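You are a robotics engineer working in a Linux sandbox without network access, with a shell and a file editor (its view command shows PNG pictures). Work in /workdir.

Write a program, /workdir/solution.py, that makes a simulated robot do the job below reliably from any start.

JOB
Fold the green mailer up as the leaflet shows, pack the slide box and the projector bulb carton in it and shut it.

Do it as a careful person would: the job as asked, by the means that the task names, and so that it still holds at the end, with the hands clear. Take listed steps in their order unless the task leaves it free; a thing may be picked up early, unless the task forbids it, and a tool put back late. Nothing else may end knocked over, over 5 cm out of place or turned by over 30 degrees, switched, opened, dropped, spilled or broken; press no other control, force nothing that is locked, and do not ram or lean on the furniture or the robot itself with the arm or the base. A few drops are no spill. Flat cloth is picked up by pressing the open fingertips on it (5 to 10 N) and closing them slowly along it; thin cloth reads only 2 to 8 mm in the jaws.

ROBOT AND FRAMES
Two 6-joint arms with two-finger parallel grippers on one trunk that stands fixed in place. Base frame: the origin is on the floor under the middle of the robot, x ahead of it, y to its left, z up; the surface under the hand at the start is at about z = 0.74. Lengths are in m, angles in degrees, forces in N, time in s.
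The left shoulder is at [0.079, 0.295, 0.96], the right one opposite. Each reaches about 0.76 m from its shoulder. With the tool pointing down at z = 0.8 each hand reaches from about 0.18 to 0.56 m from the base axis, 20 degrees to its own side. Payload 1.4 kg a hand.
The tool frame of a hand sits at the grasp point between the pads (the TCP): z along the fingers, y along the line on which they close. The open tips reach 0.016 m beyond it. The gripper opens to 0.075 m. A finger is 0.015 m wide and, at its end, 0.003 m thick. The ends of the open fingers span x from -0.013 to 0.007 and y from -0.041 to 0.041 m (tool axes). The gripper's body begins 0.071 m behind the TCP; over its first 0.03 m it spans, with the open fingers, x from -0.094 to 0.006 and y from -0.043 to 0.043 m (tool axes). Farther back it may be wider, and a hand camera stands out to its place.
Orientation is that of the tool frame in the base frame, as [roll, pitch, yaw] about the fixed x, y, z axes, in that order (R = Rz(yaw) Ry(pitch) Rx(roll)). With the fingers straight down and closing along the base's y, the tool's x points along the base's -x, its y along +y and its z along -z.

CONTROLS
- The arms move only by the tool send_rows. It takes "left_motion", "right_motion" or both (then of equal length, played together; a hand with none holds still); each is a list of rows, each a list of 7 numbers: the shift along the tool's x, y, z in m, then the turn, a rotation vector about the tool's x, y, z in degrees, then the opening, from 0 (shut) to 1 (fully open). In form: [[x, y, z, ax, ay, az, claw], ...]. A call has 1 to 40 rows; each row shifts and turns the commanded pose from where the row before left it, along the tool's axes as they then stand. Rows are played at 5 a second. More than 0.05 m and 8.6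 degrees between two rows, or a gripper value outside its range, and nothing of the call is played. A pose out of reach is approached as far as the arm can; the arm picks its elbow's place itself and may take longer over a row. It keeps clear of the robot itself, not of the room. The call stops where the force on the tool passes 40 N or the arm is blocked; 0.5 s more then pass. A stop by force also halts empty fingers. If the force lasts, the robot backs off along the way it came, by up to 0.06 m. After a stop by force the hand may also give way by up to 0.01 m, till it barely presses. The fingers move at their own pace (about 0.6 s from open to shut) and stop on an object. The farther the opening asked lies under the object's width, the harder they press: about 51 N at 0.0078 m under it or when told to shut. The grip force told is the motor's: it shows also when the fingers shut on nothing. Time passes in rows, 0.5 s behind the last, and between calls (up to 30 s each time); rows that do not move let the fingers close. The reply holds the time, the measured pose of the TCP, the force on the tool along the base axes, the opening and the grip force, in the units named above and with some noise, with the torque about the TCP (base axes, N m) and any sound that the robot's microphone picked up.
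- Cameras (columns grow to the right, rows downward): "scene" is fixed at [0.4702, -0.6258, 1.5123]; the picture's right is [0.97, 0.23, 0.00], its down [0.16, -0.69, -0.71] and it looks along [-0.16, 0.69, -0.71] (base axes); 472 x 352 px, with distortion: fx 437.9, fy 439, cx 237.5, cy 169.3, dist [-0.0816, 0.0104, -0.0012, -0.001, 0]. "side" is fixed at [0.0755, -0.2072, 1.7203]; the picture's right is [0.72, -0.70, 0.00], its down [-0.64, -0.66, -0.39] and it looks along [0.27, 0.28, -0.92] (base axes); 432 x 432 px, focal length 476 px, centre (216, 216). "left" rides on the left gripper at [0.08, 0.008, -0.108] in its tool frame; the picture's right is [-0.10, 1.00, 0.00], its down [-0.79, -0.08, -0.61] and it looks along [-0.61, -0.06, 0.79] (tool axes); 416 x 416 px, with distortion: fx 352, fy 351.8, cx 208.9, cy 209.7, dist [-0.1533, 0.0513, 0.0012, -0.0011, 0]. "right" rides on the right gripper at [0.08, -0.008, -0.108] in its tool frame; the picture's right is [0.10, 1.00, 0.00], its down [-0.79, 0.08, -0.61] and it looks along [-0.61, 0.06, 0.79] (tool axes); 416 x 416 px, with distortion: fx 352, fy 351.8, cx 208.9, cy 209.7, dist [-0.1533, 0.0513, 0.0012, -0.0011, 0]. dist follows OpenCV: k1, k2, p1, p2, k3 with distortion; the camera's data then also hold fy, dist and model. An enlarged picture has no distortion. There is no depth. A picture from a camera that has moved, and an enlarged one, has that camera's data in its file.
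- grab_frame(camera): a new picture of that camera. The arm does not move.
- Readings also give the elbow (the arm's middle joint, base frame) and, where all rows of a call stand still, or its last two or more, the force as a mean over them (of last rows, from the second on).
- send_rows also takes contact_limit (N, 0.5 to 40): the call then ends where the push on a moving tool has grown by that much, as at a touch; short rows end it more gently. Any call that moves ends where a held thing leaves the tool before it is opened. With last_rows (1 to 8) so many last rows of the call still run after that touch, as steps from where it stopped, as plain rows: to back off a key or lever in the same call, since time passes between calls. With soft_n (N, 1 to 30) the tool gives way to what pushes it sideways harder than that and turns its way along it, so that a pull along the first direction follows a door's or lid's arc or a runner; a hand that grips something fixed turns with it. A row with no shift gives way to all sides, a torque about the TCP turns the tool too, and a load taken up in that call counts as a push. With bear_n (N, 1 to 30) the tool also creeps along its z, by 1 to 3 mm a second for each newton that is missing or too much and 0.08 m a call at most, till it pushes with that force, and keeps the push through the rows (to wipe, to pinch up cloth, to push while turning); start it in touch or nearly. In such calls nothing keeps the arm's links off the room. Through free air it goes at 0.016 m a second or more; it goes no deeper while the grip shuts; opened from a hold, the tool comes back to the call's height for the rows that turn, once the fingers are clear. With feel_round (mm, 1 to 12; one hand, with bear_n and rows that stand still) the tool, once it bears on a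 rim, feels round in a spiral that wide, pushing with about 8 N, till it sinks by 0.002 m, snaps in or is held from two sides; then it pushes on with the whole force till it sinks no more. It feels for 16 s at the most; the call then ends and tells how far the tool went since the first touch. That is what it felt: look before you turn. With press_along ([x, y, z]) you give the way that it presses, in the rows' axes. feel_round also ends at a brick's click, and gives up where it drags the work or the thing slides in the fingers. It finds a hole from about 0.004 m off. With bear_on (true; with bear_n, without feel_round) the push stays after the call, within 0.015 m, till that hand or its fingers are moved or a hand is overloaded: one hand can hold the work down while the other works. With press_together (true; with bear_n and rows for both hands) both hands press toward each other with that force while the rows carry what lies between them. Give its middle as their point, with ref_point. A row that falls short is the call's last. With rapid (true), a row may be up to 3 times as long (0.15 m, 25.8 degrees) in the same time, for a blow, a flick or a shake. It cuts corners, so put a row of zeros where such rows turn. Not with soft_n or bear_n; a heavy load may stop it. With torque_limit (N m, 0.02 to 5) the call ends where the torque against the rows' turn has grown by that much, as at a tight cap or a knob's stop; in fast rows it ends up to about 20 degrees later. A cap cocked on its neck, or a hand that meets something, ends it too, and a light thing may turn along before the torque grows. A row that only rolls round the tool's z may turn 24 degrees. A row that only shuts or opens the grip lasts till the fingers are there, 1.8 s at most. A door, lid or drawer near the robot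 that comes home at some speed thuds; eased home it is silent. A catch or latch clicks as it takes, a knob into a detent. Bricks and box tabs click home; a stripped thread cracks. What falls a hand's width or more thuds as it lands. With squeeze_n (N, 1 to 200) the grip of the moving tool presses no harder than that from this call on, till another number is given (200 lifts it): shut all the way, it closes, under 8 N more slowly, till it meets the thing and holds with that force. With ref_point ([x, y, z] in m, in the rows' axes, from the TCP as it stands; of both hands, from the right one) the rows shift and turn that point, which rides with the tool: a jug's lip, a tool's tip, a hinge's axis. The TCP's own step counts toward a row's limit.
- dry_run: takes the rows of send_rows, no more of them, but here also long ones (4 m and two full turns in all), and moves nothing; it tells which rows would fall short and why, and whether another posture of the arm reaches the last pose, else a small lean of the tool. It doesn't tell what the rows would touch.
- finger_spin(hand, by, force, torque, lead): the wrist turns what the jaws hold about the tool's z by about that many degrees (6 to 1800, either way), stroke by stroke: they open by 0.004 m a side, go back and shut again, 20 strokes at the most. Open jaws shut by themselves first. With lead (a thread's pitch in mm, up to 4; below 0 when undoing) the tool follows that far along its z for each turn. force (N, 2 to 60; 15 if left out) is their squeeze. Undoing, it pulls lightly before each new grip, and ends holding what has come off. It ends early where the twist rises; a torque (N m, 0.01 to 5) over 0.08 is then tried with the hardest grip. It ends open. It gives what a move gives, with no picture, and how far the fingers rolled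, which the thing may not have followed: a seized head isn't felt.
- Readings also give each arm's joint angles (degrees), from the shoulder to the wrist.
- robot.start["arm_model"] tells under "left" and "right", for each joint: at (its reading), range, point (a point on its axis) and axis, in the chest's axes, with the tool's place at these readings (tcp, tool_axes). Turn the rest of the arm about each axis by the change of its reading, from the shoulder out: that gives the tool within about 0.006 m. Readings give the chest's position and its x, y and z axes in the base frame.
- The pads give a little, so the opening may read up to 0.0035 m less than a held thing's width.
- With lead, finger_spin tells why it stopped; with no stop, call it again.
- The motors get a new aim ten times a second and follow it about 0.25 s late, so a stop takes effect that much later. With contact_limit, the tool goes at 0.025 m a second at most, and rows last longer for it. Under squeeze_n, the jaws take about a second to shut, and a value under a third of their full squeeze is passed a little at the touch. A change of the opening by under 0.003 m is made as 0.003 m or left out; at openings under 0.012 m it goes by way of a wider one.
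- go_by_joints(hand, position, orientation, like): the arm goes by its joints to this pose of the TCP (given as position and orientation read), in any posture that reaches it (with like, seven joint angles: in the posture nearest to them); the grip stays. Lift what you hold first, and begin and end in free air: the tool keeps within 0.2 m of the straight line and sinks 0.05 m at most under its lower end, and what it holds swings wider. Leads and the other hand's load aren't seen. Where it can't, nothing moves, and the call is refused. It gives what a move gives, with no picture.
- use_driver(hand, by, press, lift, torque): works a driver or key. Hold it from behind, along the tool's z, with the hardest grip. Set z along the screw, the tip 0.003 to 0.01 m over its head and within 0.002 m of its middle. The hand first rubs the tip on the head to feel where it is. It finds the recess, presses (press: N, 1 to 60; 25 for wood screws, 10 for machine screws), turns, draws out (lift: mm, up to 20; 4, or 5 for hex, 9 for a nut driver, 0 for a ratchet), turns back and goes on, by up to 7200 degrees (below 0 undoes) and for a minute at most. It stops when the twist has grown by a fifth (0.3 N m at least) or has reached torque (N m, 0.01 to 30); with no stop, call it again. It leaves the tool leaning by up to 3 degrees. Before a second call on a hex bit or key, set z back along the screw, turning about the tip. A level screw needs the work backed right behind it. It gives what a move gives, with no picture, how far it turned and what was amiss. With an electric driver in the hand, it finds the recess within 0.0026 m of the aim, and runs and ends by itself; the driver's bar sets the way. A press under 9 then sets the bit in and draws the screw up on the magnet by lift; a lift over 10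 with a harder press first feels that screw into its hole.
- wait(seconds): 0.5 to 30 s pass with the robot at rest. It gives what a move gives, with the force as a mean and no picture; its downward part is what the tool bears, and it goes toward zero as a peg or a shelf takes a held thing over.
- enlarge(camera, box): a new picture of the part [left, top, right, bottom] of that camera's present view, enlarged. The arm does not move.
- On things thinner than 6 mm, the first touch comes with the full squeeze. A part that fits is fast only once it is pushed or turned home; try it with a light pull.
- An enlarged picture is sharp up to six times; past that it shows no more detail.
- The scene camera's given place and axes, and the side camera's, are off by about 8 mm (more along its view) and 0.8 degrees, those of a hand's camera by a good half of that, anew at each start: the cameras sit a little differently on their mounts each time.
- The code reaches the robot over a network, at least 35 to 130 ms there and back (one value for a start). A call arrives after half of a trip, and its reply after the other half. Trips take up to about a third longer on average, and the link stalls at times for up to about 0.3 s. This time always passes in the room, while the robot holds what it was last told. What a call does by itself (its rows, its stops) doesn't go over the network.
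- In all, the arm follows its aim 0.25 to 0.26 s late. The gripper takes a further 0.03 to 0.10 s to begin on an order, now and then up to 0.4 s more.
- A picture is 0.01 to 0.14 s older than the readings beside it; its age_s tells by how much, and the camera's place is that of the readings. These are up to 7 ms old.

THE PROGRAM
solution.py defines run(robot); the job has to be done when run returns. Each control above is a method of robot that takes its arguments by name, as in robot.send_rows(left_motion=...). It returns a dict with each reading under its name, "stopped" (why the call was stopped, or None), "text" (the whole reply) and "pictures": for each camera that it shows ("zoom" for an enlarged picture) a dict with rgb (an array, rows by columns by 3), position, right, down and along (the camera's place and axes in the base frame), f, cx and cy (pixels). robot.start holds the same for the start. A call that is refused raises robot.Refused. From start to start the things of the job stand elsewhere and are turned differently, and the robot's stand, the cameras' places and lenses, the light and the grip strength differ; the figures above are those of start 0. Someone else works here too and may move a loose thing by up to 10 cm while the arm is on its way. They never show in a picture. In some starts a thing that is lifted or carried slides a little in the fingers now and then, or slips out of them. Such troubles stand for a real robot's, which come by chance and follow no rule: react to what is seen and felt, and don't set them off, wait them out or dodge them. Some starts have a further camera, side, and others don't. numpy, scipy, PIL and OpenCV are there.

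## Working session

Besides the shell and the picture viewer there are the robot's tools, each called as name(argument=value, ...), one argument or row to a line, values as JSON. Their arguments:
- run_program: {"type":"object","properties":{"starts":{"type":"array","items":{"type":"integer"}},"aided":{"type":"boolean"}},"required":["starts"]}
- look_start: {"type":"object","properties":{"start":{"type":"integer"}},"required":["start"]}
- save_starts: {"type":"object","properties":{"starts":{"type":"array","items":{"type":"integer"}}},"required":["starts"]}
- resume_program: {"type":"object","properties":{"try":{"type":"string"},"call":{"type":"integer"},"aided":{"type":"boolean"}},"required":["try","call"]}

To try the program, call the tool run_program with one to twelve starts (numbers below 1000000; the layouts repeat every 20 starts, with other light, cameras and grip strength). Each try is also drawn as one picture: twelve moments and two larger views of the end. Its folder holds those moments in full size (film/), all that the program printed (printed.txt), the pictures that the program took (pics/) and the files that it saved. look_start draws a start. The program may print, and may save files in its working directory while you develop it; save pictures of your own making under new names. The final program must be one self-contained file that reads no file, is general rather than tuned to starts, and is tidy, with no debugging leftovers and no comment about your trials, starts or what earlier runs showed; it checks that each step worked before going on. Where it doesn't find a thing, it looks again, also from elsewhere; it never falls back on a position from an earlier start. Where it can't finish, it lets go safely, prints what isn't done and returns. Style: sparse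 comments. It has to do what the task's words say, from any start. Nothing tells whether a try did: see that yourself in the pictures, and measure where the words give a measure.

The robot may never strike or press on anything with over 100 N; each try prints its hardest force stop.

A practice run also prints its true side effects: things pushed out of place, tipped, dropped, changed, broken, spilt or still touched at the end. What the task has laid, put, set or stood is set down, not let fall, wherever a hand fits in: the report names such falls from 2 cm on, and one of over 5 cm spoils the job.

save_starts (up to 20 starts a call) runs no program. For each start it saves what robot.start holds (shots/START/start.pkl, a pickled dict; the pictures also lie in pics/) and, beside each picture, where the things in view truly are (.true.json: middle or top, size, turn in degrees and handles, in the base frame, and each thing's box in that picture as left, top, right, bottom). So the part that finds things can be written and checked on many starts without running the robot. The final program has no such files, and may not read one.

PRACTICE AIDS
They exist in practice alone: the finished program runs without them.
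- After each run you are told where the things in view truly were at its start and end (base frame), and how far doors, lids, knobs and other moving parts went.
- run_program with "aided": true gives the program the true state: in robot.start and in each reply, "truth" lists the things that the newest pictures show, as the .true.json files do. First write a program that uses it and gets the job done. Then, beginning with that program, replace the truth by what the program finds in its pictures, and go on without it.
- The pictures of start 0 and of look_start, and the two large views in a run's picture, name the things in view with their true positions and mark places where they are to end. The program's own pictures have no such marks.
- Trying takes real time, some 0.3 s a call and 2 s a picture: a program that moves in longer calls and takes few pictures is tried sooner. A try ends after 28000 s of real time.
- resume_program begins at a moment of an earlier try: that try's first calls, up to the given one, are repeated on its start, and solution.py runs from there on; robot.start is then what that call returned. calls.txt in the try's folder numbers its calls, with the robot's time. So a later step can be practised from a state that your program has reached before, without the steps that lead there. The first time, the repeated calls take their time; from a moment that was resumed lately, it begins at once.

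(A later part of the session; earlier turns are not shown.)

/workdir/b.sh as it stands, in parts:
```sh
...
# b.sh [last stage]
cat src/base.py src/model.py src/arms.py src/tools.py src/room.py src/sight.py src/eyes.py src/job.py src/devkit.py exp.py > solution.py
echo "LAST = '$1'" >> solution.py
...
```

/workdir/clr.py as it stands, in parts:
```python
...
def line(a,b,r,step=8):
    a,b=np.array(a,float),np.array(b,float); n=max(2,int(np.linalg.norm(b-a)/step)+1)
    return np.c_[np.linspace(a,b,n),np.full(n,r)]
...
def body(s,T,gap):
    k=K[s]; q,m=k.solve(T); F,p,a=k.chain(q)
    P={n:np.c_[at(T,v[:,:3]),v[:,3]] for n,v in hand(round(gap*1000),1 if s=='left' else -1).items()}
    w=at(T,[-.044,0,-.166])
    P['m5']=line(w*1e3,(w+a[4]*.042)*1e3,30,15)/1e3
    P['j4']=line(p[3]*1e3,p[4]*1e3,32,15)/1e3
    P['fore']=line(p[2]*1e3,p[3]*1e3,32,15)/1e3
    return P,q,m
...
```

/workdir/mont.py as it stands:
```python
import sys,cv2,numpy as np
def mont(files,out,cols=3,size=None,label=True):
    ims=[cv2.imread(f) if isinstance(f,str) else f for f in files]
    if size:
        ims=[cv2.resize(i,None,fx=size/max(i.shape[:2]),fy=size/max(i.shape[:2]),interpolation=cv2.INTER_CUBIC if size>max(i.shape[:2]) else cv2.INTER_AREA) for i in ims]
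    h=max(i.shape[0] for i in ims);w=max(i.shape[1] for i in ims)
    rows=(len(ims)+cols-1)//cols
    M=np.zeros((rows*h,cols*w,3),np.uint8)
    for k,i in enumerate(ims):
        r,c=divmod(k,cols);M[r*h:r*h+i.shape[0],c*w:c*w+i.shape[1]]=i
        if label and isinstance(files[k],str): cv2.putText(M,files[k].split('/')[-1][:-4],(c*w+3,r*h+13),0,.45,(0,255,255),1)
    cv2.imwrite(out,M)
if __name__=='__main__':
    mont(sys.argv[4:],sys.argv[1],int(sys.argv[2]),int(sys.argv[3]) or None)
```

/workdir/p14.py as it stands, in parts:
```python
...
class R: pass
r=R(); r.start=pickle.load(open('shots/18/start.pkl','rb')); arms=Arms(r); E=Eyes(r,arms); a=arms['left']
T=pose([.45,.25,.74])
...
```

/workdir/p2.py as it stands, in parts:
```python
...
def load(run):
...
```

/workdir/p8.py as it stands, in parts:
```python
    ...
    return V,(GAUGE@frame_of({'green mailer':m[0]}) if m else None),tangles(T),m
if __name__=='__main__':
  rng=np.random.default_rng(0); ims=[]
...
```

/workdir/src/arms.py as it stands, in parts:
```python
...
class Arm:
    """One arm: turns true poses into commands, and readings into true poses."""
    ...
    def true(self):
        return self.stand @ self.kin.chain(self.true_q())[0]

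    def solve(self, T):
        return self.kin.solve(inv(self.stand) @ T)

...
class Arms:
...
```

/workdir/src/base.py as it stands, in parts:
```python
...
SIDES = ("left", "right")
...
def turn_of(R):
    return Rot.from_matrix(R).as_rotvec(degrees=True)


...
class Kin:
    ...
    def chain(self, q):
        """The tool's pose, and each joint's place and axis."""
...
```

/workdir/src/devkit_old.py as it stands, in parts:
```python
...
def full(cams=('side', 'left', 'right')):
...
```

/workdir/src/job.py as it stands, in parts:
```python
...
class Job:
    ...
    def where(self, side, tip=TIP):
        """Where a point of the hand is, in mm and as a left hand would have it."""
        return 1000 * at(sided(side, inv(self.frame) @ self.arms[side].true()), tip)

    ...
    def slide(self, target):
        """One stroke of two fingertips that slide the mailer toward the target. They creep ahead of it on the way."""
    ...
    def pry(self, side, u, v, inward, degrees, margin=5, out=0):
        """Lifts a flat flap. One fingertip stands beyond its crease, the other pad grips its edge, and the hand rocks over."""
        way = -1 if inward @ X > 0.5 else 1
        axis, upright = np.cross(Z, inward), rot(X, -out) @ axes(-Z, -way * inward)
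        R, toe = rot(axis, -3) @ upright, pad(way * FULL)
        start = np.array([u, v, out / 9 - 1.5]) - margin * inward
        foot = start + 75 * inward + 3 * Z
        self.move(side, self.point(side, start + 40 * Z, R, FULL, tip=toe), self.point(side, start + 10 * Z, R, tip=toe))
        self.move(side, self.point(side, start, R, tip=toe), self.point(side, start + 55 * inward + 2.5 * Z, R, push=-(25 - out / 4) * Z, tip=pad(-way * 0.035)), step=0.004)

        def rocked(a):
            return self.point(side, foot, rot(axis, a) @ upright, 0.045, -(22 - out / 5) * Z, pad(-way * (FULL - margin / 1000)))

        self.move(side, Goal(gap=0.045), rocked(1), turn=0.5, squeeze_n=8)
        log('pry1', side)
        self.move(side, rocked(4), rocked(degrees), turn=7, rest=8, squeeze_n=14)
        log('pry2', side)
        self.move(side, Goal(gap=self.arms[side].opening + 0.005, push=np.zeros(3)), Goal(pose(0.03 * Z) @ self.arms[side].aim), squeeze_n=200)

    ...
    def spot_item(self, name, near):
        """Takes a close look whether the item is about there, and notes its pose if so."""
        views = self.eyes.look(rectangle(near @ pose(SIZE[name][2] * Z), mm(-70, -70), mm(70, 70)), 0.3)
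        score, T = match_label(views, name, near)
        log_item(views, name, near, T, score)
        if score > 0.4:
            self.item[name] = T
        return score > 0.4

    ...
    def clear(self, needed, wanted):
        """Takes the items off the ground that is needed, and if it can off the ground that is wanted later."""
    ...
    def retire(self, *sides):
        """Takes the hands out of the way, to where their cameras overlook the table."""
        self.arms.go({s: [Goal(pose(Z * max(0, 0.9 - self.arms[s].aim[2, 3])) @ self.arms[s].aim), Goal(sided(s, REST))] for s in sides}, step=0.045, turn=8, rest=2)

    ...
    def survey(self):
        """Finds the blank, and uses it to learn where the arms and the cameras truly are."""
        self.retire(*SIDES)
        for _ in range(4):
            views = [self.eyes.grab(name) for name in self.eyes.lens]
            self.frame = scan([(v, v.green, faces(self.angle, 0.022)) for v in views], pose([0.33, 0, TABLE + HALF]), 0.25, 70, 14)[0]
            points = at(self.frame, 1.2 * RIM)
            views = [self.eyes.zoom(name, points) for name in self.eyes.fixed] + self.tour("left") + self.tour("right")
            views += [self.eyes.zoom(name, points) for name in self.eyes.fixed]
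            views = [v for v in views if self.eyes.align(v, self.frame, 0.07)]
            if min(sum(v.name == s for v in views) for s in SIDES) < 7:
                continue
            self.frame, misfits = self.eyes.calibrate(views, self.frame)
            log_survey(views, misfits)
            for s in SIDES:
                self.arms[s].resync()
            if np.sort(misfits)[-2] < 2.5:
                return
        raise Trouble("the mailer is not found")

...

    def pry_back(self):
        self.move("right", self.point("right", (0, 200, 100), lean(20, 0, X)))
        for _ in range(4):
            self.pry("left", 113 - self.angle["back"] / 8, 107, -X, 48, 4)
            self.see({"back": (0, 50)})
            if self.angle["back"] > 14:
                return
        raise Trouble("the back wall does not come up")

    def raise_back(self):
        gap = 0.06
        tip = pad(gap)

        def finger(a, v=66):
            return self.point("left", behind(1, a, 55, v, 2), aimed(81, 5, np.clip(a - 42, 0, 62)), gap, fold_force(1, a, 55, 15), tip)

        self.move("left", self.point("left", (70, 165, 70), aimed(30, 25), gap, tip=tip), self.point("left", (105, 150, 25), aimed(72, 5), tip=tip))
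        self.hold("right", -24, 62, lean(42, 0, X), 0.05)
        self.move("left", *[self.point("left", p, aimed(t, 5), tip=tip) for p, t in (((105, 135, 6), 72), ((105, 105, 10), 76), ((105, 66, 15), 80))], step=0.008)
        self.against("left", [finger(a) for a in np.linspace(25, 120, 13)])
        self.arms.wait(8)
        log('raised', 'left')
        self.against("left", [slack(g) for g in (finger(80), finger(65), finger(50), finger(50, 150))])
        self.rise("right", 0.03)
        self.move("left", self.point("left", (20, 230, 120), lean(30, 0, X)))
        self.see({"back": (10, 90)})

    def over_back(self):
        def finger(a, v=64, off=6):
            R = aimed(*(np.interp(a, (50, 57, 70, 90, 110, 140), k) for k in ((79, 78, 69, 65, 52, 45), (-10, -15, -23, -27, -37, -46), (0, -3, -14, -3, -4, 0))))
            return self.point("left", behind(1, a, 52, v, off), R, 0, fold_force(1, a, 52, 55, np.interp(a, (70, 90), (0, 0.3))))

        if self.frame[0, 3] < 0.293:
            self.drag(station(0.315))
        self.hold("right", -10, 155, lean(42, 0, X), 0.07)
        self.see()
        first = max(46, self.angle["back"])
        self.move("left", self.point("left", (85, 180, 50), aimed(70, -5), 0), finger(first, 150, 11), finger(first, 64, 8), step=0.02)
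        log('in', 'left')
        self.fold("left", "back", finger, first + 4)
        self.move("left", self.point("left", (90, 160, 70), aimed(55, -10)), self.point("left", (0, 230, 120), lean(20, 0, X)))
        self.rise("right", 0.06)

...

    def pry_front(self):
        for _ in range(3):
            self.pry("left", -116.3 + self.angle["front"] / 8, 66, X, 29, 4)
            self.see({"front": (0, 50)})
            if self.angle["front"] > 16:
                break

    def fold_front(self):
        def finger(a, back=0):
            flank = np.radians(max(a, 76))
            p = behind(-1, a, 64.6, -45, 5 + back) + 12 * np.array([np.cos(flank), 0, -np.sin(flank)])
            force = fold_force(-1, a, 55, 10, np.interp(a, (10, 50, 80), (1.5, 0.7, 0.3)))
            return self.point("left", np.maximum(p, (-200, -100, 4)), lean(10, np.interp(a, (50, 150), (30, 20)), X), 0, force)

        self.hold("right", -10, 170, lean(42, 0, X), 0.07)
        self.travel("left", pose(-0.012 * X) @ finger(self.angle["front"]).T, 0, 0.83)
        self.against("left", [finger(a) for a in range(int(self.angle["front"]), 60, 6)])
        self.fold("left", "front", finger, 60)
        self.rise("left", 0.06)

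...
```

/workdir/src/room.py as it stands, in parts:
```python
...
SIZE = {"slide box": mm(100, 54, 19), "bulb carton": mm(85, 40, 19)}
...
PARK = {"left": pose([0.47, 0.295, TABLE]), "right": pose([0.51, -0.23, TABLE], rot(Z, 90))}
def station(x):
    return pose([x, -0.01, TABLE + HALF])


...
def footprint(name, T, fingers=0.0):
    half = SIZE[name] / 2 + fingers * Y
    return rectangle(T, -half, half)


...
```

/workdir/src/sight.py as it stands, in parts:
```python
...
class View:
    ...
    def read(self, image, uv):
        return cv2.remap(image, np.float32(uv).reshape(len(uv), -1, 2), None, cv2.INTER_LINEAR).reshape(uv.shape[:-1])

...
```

```bash
cd /workdir && python3 - <<'E'
from lib import *
import collections
D=collections.defaultdict(set)
for s in list(range(20))+list(range(100,120)):
    for f in glob.glob(f'/workdir/shots/{s}/pics/*.true.json'):
        t=json.load(open(f)); t=t if isinstance(t,list) else t['things']
        for x in t:
            if 'mailer' in x['name'] or 'slide' in x['name'] or 'bulb' in x['name'] or 'centre' not in x: continue
            if abs(x['centre'][1])<.56: D[x['name'],tuple(x.get('size',()))].add((x['centre'][0],x['centre'][1],x['centre'][2]))
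for k,v in D.items(): print(k,sorted(v,key=lambda p:abs(p[1]))[:7])
E
cat > fake.py <<'E'
from lib import *
import lib, clr
G=lib.__dict__
for n in ('log','log_see','log_item','log_survey','peek'): G[n]=lambda *a,**k:None
exec(open('src/job.py').read(),G)
REC=[]; STAGE=['']
class FR:
    def __init__(s): s.start=pickle.load(open('shots/18/start.pkl','rb'))
def play(self,orders,carrying=False,**o):
    for s,r in orders.items():
        a=self[s]; a.cmd=a.read=r[-1][0]; a.q=a.kin.solve(a.read)[0]; a.opening=max(a.gap,JOB.width if a.gap==0 and o.get('squeeze_n') else 0)
    if STAGE[0].startswith('seat') and o.get('rest',1): pass
_order=lib.Arm.order
def order(self,T,gap,push,tip):
    r=_order(self,T,gap,push,tip); REC.append((STAGE[0],self.side,self.aim,max(gap,self.opening if gap==0 else 0),JOB.frame,dict(JOB.angle),self.solve(self.aim)[1],np.linalg.norm(turn_of(self.aim[:3,:3].T@T[:3,:3])))); return r
lib.Arm.order=order; lib.Arm.true=lambda s:s.__dict__.get('aim') if 'aim' in s.__dict__ else s.kin.chain(s.q)[0]
lib.Arms.play=play; lib.Arms.wait=lambda s,t:None; G['print']=lambda *a,**k:None
AFTER={'pry_back':{'back':18},'raise_back':{'back':54},'over_back':{'back':80},'pry_front':{'front':22},'fold_front':{'front':85}}
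class FJ(lib.Job):
    width=0; off=np.eye(4)
    def see(self,doubt={},*a,**k):
        for c in doubt:
            self.angle[c]=AFTER.get(STAGE[0],{}).get(c,{'back':80 if 'ears' in STAGE[0] else 89,'front':80,'tuck':57,'lid':0 if doubt[c][1]<30 else 90}.get(c,97 if ('ear' in c or 'wing' in c) else self.angle[c]))
    def drag(self,t):
        self.slide(t); self.frame=t@self.off
    def seat(self,side):
        lib.Job.seat(self,side); self.arms.clicks+=1
    def find(self,n): self.width=SIZE[n][1]
    def spot_item(self,*a): return True
def dry(home=.305,off=np.eye(4),first='pry_back',last=None):
    global JOB
    REC.clear(); STAGE[0]=''; JOB=FJ(FR()); JOB.off=off; JOB.frame=station(home)@off; JOB.item={n:PARK[s] for n,s in zip(SIZE,SIDES)}
    JOB.retire(*SIDES); S=lib.Job.STAGES; JOB.drag(station(home))
    for n in S[S.index(first):S.index(last)+1 if last else None]:
        STAGE[0]=n; JOB.width=0
        try: getattr(JOB,n)()
        except Trouble as e: print(n,'TROUBLE',e)
    return list(REC)
if __name__=='__main__':
    H=np.full((140,240),.2); who=np.full(H.shape,-1); S=lib.Job.STAGES
    for home in (.27,.305):
        R=dry(home); print(len(R))
        for n in S:
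            r=[x for x in R if x[0]==n]
            if not r: continue
            pl=[];
            for x in r:
                P=np.vstack(list(clr.body(x[1],x[2],x[3])[0].values()))
                d=np.maximum(np.array([-1,-1,.80])-P[:,:3],P[:,:3]-[.16,1,.89]); pl.append((np.linalg.norm(np.maximum(d,0),axis=1)-P[:,3]).min())
                if n=='pack': continue
                for p in P[P[:,2]-P[:,3]<.82]:
                    k=int(p[3]/.005+.5); i,j=int((.75-p[0])/.005),int((.6-p[1])/.005); h=p[2]-p[3]-.74; sl=np.s_[max(0,i-k):i+k+1,max(0,j-k):j+k+1]
                    who[sl]=np.where(h<H[sl],S.index(n),who[sl]); H[sl]=np.minimum(H[sl],h)
            print(home,n,len(r),'spare %.0f lean %.0f plate %.0f'%(min(x[6] for x in r),max(x[7] for x in r),1000*min(pl)))
    im=np.full(H.shape+(3,),255,np.uint8)
    for h,c in ((.075,(220,220,220)),(.055,(150,220,220)),(.04,(80,160,255)),(.028,(0,0,220))): im[H<h]=c
    im=cv2.resize(im,None,fx=6,fy=6,interpolation=0); px=lambda P:(np.c_[(.6-P[:,1]),(.75-P[:,0])]*1200).astype(np.int32)
    for v in np.arange(-.5,.6,.1): cv2.line(im,*map(tuple,px(np.array([[.05,v],[.75,v]])).tolist()),(120,120,120),1); cv2.putText(im,f'{v:.1f}',tuple(px(np.array([[.73,v]]))[0].tolist()),0,.5,0)
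    for v in np.arange(.1,.75,.1): cv2.line(im,*map(tuple,px(np.array([[v,-.6],[v,.6]])).tolist()),(120,120,120),1); cv2.putText(im,f'{v:.1f}',tuple(px(np.array([[v,.59]]))[0].tolist()),0,.5,0)
    for i in range(2,140,5):
        for j in range(2,240,5):
            if H[i,j]<.055: cv2.putText(im,str(who[i,j]),(j*6-6,i*6+6),0,.4,0)
    for s,n in zip(SIDES,SIZE): cv2.polylines(im,[px(footprint(n,PARK[s]))],True,(255,0,0),2)
    cv2.imwrite('v/a.png',im); print(list(enumerate(S)))
E
time python3 fake.py
```

```text
('cartridge fuse', (0.051, 0.014, 0.014)) [(0.271, -0.38, 0.761), (0.319, -0.38, 0.761), (0.419, -0.38, 0.761), (0.371, -0.38, 0.761), (0.371, -0.43, 0.761), (0.419, -0.43, 0.761), (0.321, -0.48, 0.761)]
('main plug', (0.043, 0.043, 0.044)) [(0.49, -0.38, 0.772), (0.39, -0.38, 0.772), (0.49, -0.43, 0.772), (0.49, -0.48, 0.772), (0.39, -0.48, 0.772), (0.44, -0.48, 0.772), (0.39, -0.53, 0.772)]
('fuse parts board', (0.116, 0.25, 0.024)) [(0.4, -0.38, 0.752), (0.3, -0.38, 0.752), (0.4, -0.43, 0.752), (0.3, -0.48, 0.752), (0.35, -0.48, 0.752), (0.4, -0.48, 0.752), (0.3, -0.53, 0.752)]
('worn impeller', (0.076, 0.076, 0.026)) [(0.27, 0.46, 0.753), (0.32, 0.51, 0.753), (0.22, 0.51, 0.753), (0.27, 0.51, 0.753), (0.37, 0.51, 0.753)]
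('scrap tray', (0.125, 0.115, 0.028)) [(0.45, 0.415, 0.754), (0.5, 0.465, 0.754), (0.55, 0.465, 0.754), (0.4, 0.465, 0.754), (0.45, 0.465, 0.754), (0.5, 0.515, 0.754), (0.45, 0.515, 0.754)]
('knurled panel nut', (0.024, 0.024, 0.015)) [(0.21, -0.351, 0.755), (0.31, -0.351, 0.755), (0.31, -0.401, 0.755), (0.21, -0.409, 0.755), (0.31, -0.409, 0.755), (0.26, -0.451, 0.755), (0.31, -0.451, 0.755)]<string>:103: RuntimeWarning: divide by zero encountered in scalar divide
<string>:16: RuntimeWarning: invalid value encountered in divide
Traceback (most recent call last):
  File "/workdir/fake.py", line 42, in <module>
    R=dry(home); print(len(R))
  File "/workdir/fake.py", line 33, in dry
    JOB.retire(*SIDES); S=lib.Job.STAGES; JOB.drag(station(home))
                                          ~~~~~~~~^^^^^^^^^^^^^^^
  File "/workdir/fake.py", line 25, in drag
    self.slide(t); self.frame=t@self.off
    ~~~~~~~~~~^^^
  File "<string>", line 118, in slide
  File "<string>", line 121, in go
  File "/workdir/fake.py", line 15, in order
    r=_order(self,T,gap,push,tip); REC.append((STAGE[0],self.side,self.aim,max(gap,self.opening if gap==0 else 0),JOB.frame,dict(JOB.angle),self.solve(self.aim)[1],np.linalg.norm(turn_of(self.aim[:3,:3].T@T[:3,:3])))); return r
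  File "<string>", line 68, in order
lib.Trouble: the left hand cannot reach [0.25 0.13 0.77] ([ 43.   7. 156.  -8.  82. -43.])

real	0m0.614s
user	0m0.747s
sys	0m0.044s
```

```bash
cd /workdir && cat b.sh && wc -l src/*.py *.py
```

```text
#!/bin/bash
# b.sh [last stage]
cat src/base.py src/model.py src/arms.py src/tools.py src/room.py src/sight.py src/eyes.py src/job.py src/devkit.py exp.py > solution.py
echo "LAST = '$1'" >> solution.py
python3 -m pyflakes solution.py 2>/dev/null | head; python3 -c "import ast;ast.parse(open('solution.py').read())"
    23 src/aid.py
   143 src/arms.py
   103 src/base.py
    20 src/cam0.py
    72 src/ctl0.py
   138 src/devkit.py
   124 src/devkit_old.py
    90 src/eyes.py
   676 src/job.py
   155 src/job_old1.py
   606 src/job_old2.py
    45 src/model.py
    60 src/room.py
   228 src/sight.py
    27 src/tools.py
    68 cal1.py
    28 cal2.py
    39 cal3.py
    54 clr.py
    26 col.py
    15 d1.py
    13 d10.py
    10 d11.py
    32 d12.py
    21 d13.py
    11 d14.py
    10 d15.py
     5 d2.py
     8 d3.py
     5 d4.py
    12 d5.py
     8 d6.py
    30 d7.py
    13 d8.py
    11 d9.py
     8 dev.py
    17 dry1.py
    46 dry2.py
    40 dry3.py
    26 dry4.py
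     1 exp.py
   104 exp_roll.py
    64 fake.py
    13 fr1.py
    18 fr2.py
    19 g1.py
    29 lay.py
    22 lib.py
    14 mont.py
    27 opt.py
    19 p1.py
    13 p10.py
     9 p11.py
    10 p12.py
    22 p13.py
    11 p14.py
    35 p2.py
    15 p3.py
     9 p4.py
    26 p5.py
    13 p6.py
    15 p7.py
    30 p8.py
    49 p9.py
    13 plot.py
    31 pre.py
  1512 solution.py
    13 t1.py
  5222 total
```

```bash
cd /workdir && cat src/base.py src/model.py src/arms.py
```

```text
import re
import time

import cv2
import numpy as np
from scipy.linalg import block_diag
from scipy.optimize import least_squares
from scipy.spatial.transform import Rotation as Rot

X, Y, Z = np.eye(3)
SIDES = ("left", "right")


def unit(v):
    v = np.asarray(v, float)
    return v / np.sqrt(v @ v)


def rot(axis, deg):
    x, y, z = unit(axis)
    K, a = np.array([[0, -z, y], [z, 0, -x], [-y, x, 0]]), np.radians(deg)
    return np.eye(3) + np.sin(a) * K + (1 - np.cos(a)) * K @ K


def pose(p=(0, 0, 0), R=np.eye(3)):
    T = np.eye(4)
    T[:3, :3], T[:3, 3] = R, p
    return T


def inv(T):
    return pose(-T[:3, :3].T @ T[:3, 3], T[:3, :3].T)


def at(T, p):
    return np.asarray(p, float) @ T[:3, :3].T + T[:3, 3]


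def about(point, axis, deg):
    R = rot(axis, deg)
    return pose(point - R @ np.asarray(point, float), R)


def turn_of(R):
    return Rot.from_matrix(R).as_rotvec(degrees=True)


def axes(z, y):
    """Tool orientation with the fingers along z, closing as nearly along y as they can."""
    z = unit(z)
    x = unit(np.cross(y, z))
    return np.column_stack([x, np.cross(z, x), z])


def blend(A, B, s):
    R = A[:3, :3] @ Rot.from_rotvec(s * turn_of(A[:3, :3].T @ B[:3, :3]), degrees=True).as_matrix()
    return pose(A[:3, 3] + s * (B[:3, 3] - A[:3, 3]), R)


def swing(a, b, axis):
    """The angle about axis that takes a toward b."""
    return np.degrees(np.arctan2(np.cross(a, b) @ axis, a @ b - (a @ axis) * (b @ axis)))


class Kin:
    """One arm's kinematics in the base frame."""

    def __init__(self, model, chest):
        use = [0, 1, 3, 4, 5, 6]
        self.q0 = np.array(model["at"])[use]
        self.lo, self.hi = np.array(model["range"])[use].T
        self.point = p = np.array(model["point"])[use] + chest
        self.axis = a = np.array([unit(model["axis"][i]) for i in use])
        self.tool = pose(np.add(model["tcp"], chest), Rot.from_matrix(np.array(model["tool_axes"]).T).as_matrix())
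        self.wrist = p[5] + (p[4] - p[5]) @ a[5] * a[5]

    def chain(self, q):
        """The tool's pose, and each joint's place and axis."""
        R, t, points, spins = np.eye(3), np.zeros(3), [], []
        for a, p, d in zip(self.axis, self.point, q - self.q0):
            points.append(R @ p + t)
            spins.append(R @ a)
            J = rot(a, d)
            R, t = R @ J, t + R @ (p - J @ p)
        return pose(t, R) @ self.tool, np.array(points), np.array(spins)

    def solve(self, T):
        """Joint angles for the pose T, and the degrees to spare at the tightest joint (below 0: out of reach)."""
        p, a, w = self.point, self.axis, self.wrist
        D = T @ inv(self.tool)
        pan = swing(w - p[0], at(D, w) - p[0], a[0])
        D = about(p[0], a[0], -pan) @ D
        roll = D[:3, :3] @ a[5]
        bend = np.degrees(np.arccos(np.clip(roll @ a[1], -1, 1)) - np.arccos(a[5] @ a[1])) * np.sign(np.cross(a[1], a[5]) @ a[4])
        pitch = swing(rot(a[4], bend) @ a[5], roll, a[1])
        spin = swing(a[4], (rot(a[1], pitch) @ rot(a[4], bend)).T @ D[:3, :3] @ a[4], a[5])
        upper, fore = p[2] - p[1], p[3] - p[2]
        span = at(D, w) - rot(a[1], pitch) @ (w - p[3]) - p[1]
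        cosine = (span @ span - upper @ upper - fore @ fore) / (2 * np.linalg.norm(upper) * np.linalg.norm(fore))
        elbow = np.degrees(np.arccos(np.clip(cosine, -1, 1))) - swing(upper, fore, a[1])
        lift = swing(upper + rot(a[1], elbow) @ fore, span, a[1])
        q = (self.q0 + [pan, lift, elbow, pitch - lift - elbow, bend, spin] + 180) % 360 - 180
        return q, min((q - self.lo).min(), (self.hi - q).min(), 200 * (0.99 - cosine))


def mm(*v):
    return np.array(v, float) / 1000


HALF = 0.0015


def blank():
    """The mailer's panels as name: (parent, hinge point, hinge axis, outline). Its x points to the lid, its y to the left."""
    def both(*half):
        return mm(*half, *[(u, -v) for u, v in half[::-1]])

    panels = {
        "base": (None, None, None, both((-51.7, 83.3), (51.7, 83.3))),
        "front": ("base", mm(-51.7, 0, 0), Y, both((-106.3, 0.1), (-109.2, 7.1), (-116.3, 10), (-116.3, 80), (-51.7, 80))),
        "back": ("base", mm(51.7, 0, 0), -Y, both((51.7, 80), (116.7, 80))),
        "lid": ("back", mm(116.7, 0, 0), -Y, both((116.7, 72), (216.5, 72))),
        "tuck": ("lid", mm(216.5, 0, 0), -Y, both((216.5, 67.5), (254.6, 67.5), (264.6, 64.8), (271.9, 57.5), (274.6, 47.5))),
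    }
    ear = [(54.8, 80), (54.8, 123.6), (58.5, 127.2), (98.7, 127.2), (113, 101.7), (113.5, 80)]
    wing = [(119.5, 72), (122, 84.3), (126.8, 96.5), (134, 106.6), (145.4, 116.7), (161.6, 128), (190, 128), (208.5, 72)]
    for side, s in (("left", 1), ("right", -1)):
        for name, parent, hinge, outline in (
                ("front ear", "front", 80, [(-u, v) for u, v in ear]),
                ("back ear", "back", 80, ear),
                ("wing", "lid", 72, wing),
                ("outer", "base", 83.3, [(-53, 83.3), (-53, 148.3), (53, 148.3), (53, 83.3)]),
                ("top", side + " outer", 148.3, [(-48.8, 148.3), (-48.7, 155.3), (48.7, 155.3), (48.8, 148.3)]),
                ("inner", side + " top", 155.3, [(-48.7, 155.3), (-46, 218.3), (46, 218.3), (48.7, 155.3)])):
            panels[side + " " + name] = (parent, mm(0, s * hinge, 0), s * X, mm(*outline) * [1, s])
    return panels


PANELS = blank()
CREASES = list(PANELS)[1:]


def panel_poses(frame, angle):
    out = {"base": frame}
    for name in CREASES:
        parent, point, axis, _ = PANELS[name]
        out[name] = out[parent] @ about(point, axis, angle[name]) if angle.get(name) else out[parent]
    return out


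STIFF = np.array([80.0, 80, 80, 10, 10, 10])
FLEX = np.array([0, 0.01, 0.16, 0.33, 0, 0])
SLACK = np.array([0.13, 0.36, 0.16, 0.2, 0.23, 0.17])
FULL = 0.075
TIP = mm(0, 0, 16)


class Trouble(Exception):
    pass


class Arm:
    """One arm: turns true poses into commands, and readings into true poses."""

    def __init__(self, side, start):
        self.side = side
        self.kin = Kin(start["arm_model"][side], np.array(start["chest position"]))
        self.offset, self.stand = np.zeros(6), np.eye(4)
        self.update(start)
        self.gap, self.cmd, self.adrift = self.opening, self.read, False
        self.resync()

    def resync(self):
        self.push, self.way = np.zeros((2, 6))
        self.aim = self.true()
        self.aim_q = self.solve(self.aim)[0]

    def update(self, reply):
        s = self.side
        self.read = pose(reply[s + "_position"], Rot.from_euler("xyz", reply[s + "_orientation"], degrees=True).as_matrix())
        self.q = self.kin.solve(self.read)[0]
        self.force = np.array(reply.get(s + "_mean force", reply[s + "_contact_force"]))
        self.opening = reply[s + "_finger_gap"]

    def torques(self, q, push):
        """Joint torques from the arm's weight, and from a push: a force and a torque at the TCP."""
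        F, p, a = self.kin.chain(q)
        centres = np.array([p[0], (p[1] + p[2]) / 2, (p[2] + p[3]) / 2, p[4], p[5], at(F, [-0.04, 0, -0.08])])
        weights = 9.81 * np.array([0, 1.2, 1.0, 0.5, 0.4, 0.7])
        moment = np.cumsum((weights[:, None] * centres)[::-1], 0)[::-1] - np.cumsum(weights[::-1])[::-1, None] * p
        return (a * np.cross(moment, -Z)).sum(1), np.cross(a, F[:3, 3] - p) @ push[:3] + a @ push[3:]

    def bent(self, q):
        return q + FLEX * np.subtract(*self.torques(q, self.push))

    def true_q(self):
        return self.bent(self.q) + self.offset

    def true(self):
        return self.stand @ self.kin.chain(self.true_q())[0]

    def solve(self, T):
        return self.kin.solve(inv(self.stand) @ T)

    def order(self, T, gap, push, tip):
        """The command that takes the tool to the true pose T, where it pushes with that force. At the end of its reach it leans about its tip."""
        for leaned in range(16):
            q, spare = self.solve(T)
            way = np.clip(self.way + (q - self.aim_q) / 0.08, -1, 1)
            weight, load = self.torques(q, push)
            cmd = self.kin.chain(q - self.offset - FLEX * (weight - load) + np.degrees(load / STIFF) + SLACK * way)[0]
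            if spare > -3 and self.kin.solve(cmd)[1] > 1.5:
                break
            T = about(at(T, tip), np.cross(T[:3, 2], (at(T, -10 * TIP) - self.kin.point[0]) * [1, 1, 0]), 1) @ T
        else:
            raise Trouble(f"the {self.side} hand cannot reach {T[:3, 3].round(3)} ({q.round()})")
        if leaned: print(f'~{leaned}', end=' ')
        self.aim, self.aim_q, self.way, self.gap, self.push = T, q, way, gap, push
        return cmd, float(np.clip(gap / FULL, 0, 1))

    def relative(self, orders):
        rows = []
        for cmd, claw in orders:
            D, self.cmd = inv(self.cmd) @ cmd, cmd
            rows.append([*map(float, D[:3, 3]), *map(float, turn_of(D[:3, :3])), claw])
        return rows


class Goal:
    """A tool pose, an opening and a push; what is None stays. The tool's point tip goes there in a line, and bears the push."""

    def __init__(self, T=None, gap=None, push=None, tip=TIP, twist=0.0):
        self.T, self.gap, self.push, self.tip, self.twist = T, gap, push, tip, twist


class Arms:
    def __init__(self, robot):
        self.robot, self.now, self.clicks = robot, robot.start, 0
        self.arm = {s: Arm(s, robot.start) for s in SIDES}

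    def __getitem__(self, side):
        return self.arm[side]

    def take(self, reply):
        self.now = reply
        self.clicks += "click" in reply["text"]
        for a in self.arm.values():
            a.update(reply)

    def wait(self, seconds):
        self.take(self.robot.wait(seconds=seconds))

    def go(self, paths, step=0.03, turn=7.5, rest=0, **options):
        """Moves the hands through their lists of goals, in step with each other."""
        paths = {s: p if isinstance(p, list) else [p] for s, p in paths.items()}
        rows = {s: [] for s in paths}
        for k in range(max(map(len, paths.values()))):
            legs, n = {}, 1
            for s, path in paths.items():
                a, g = self[s], path[k] if k < len(path) else Goal()
                A, B = a.aim @ pose(g.tip), (a.aim if g.T is None else g.T) @ pose(g.tip)
                push = a.push if g.push is None else np.r_[g.push, np.cross(B[:3, :3] @ g.tip, g.push) + g.twist * Z]
                legs[s] = (A, B, g.tip, np.r_[a.gap, a.push], np.r_[a.gap if g.gap is None else g.gap, push])
                n = max(n, np.linalg.norm(B[:3, 3] - A[:3, 3]) / step, np.linalg.norm(turn_of(A[:3, :3].T @ B[:3, :3])) / turn,
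                        np.linalg.norm(push - a.push) / 5)
            for f in np.linspace(0, 1, int(np.ceil(n - 1e-6)) + 1)[1:]:
                for s, (A, B, tip, old, new) in legs.items():
                    mix = old + f * (new - old)
                    rows[s].append(self[s].order(blend(A, B, f) @ pose(-tip), mix[0], mix[1:], tip))
        self.play({s: r + r[-1:] * rest for s, r in rows.items()}, **options)

    def play(self, orders, carrying=False, **options):
        """Sends the commands. Card that slips from between the fingers ends a call, which then goes on unless something is carried."""
        done = 0
        while done < len(next(iter(orders.values()))):
            rows = {s + "_motion": self[s].relative(o[done:done + 40]) for s, o in orders.items()}
            long = any(np.linalg.norm(r[:3]) > 0.049 or np.linalg.norm(r[3:6]) > 8.5 for rs in rows.values() for r in rs)
            self.take(self.robot.send_rows(**rows, **options, **({"rapid": True} if long else {})))
            why = self.now["stopped"] or next((line for line in self.now["text"].split("\n") if "short" in line), None)
            if not why:
                done += 40
                continue
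            print('STOP', why)
            row = re.search(r"row (\d+)", why)
            done += int(row[1]) if row else 40
            for s in orders:
                self[s].cmd, self[s].adrift = self[s].read, True
            if carrying or "held thing" not in why:
                for s in orders:
                    self[s].resync()
                raise Trouble(f"a move ended early: {why}")
```

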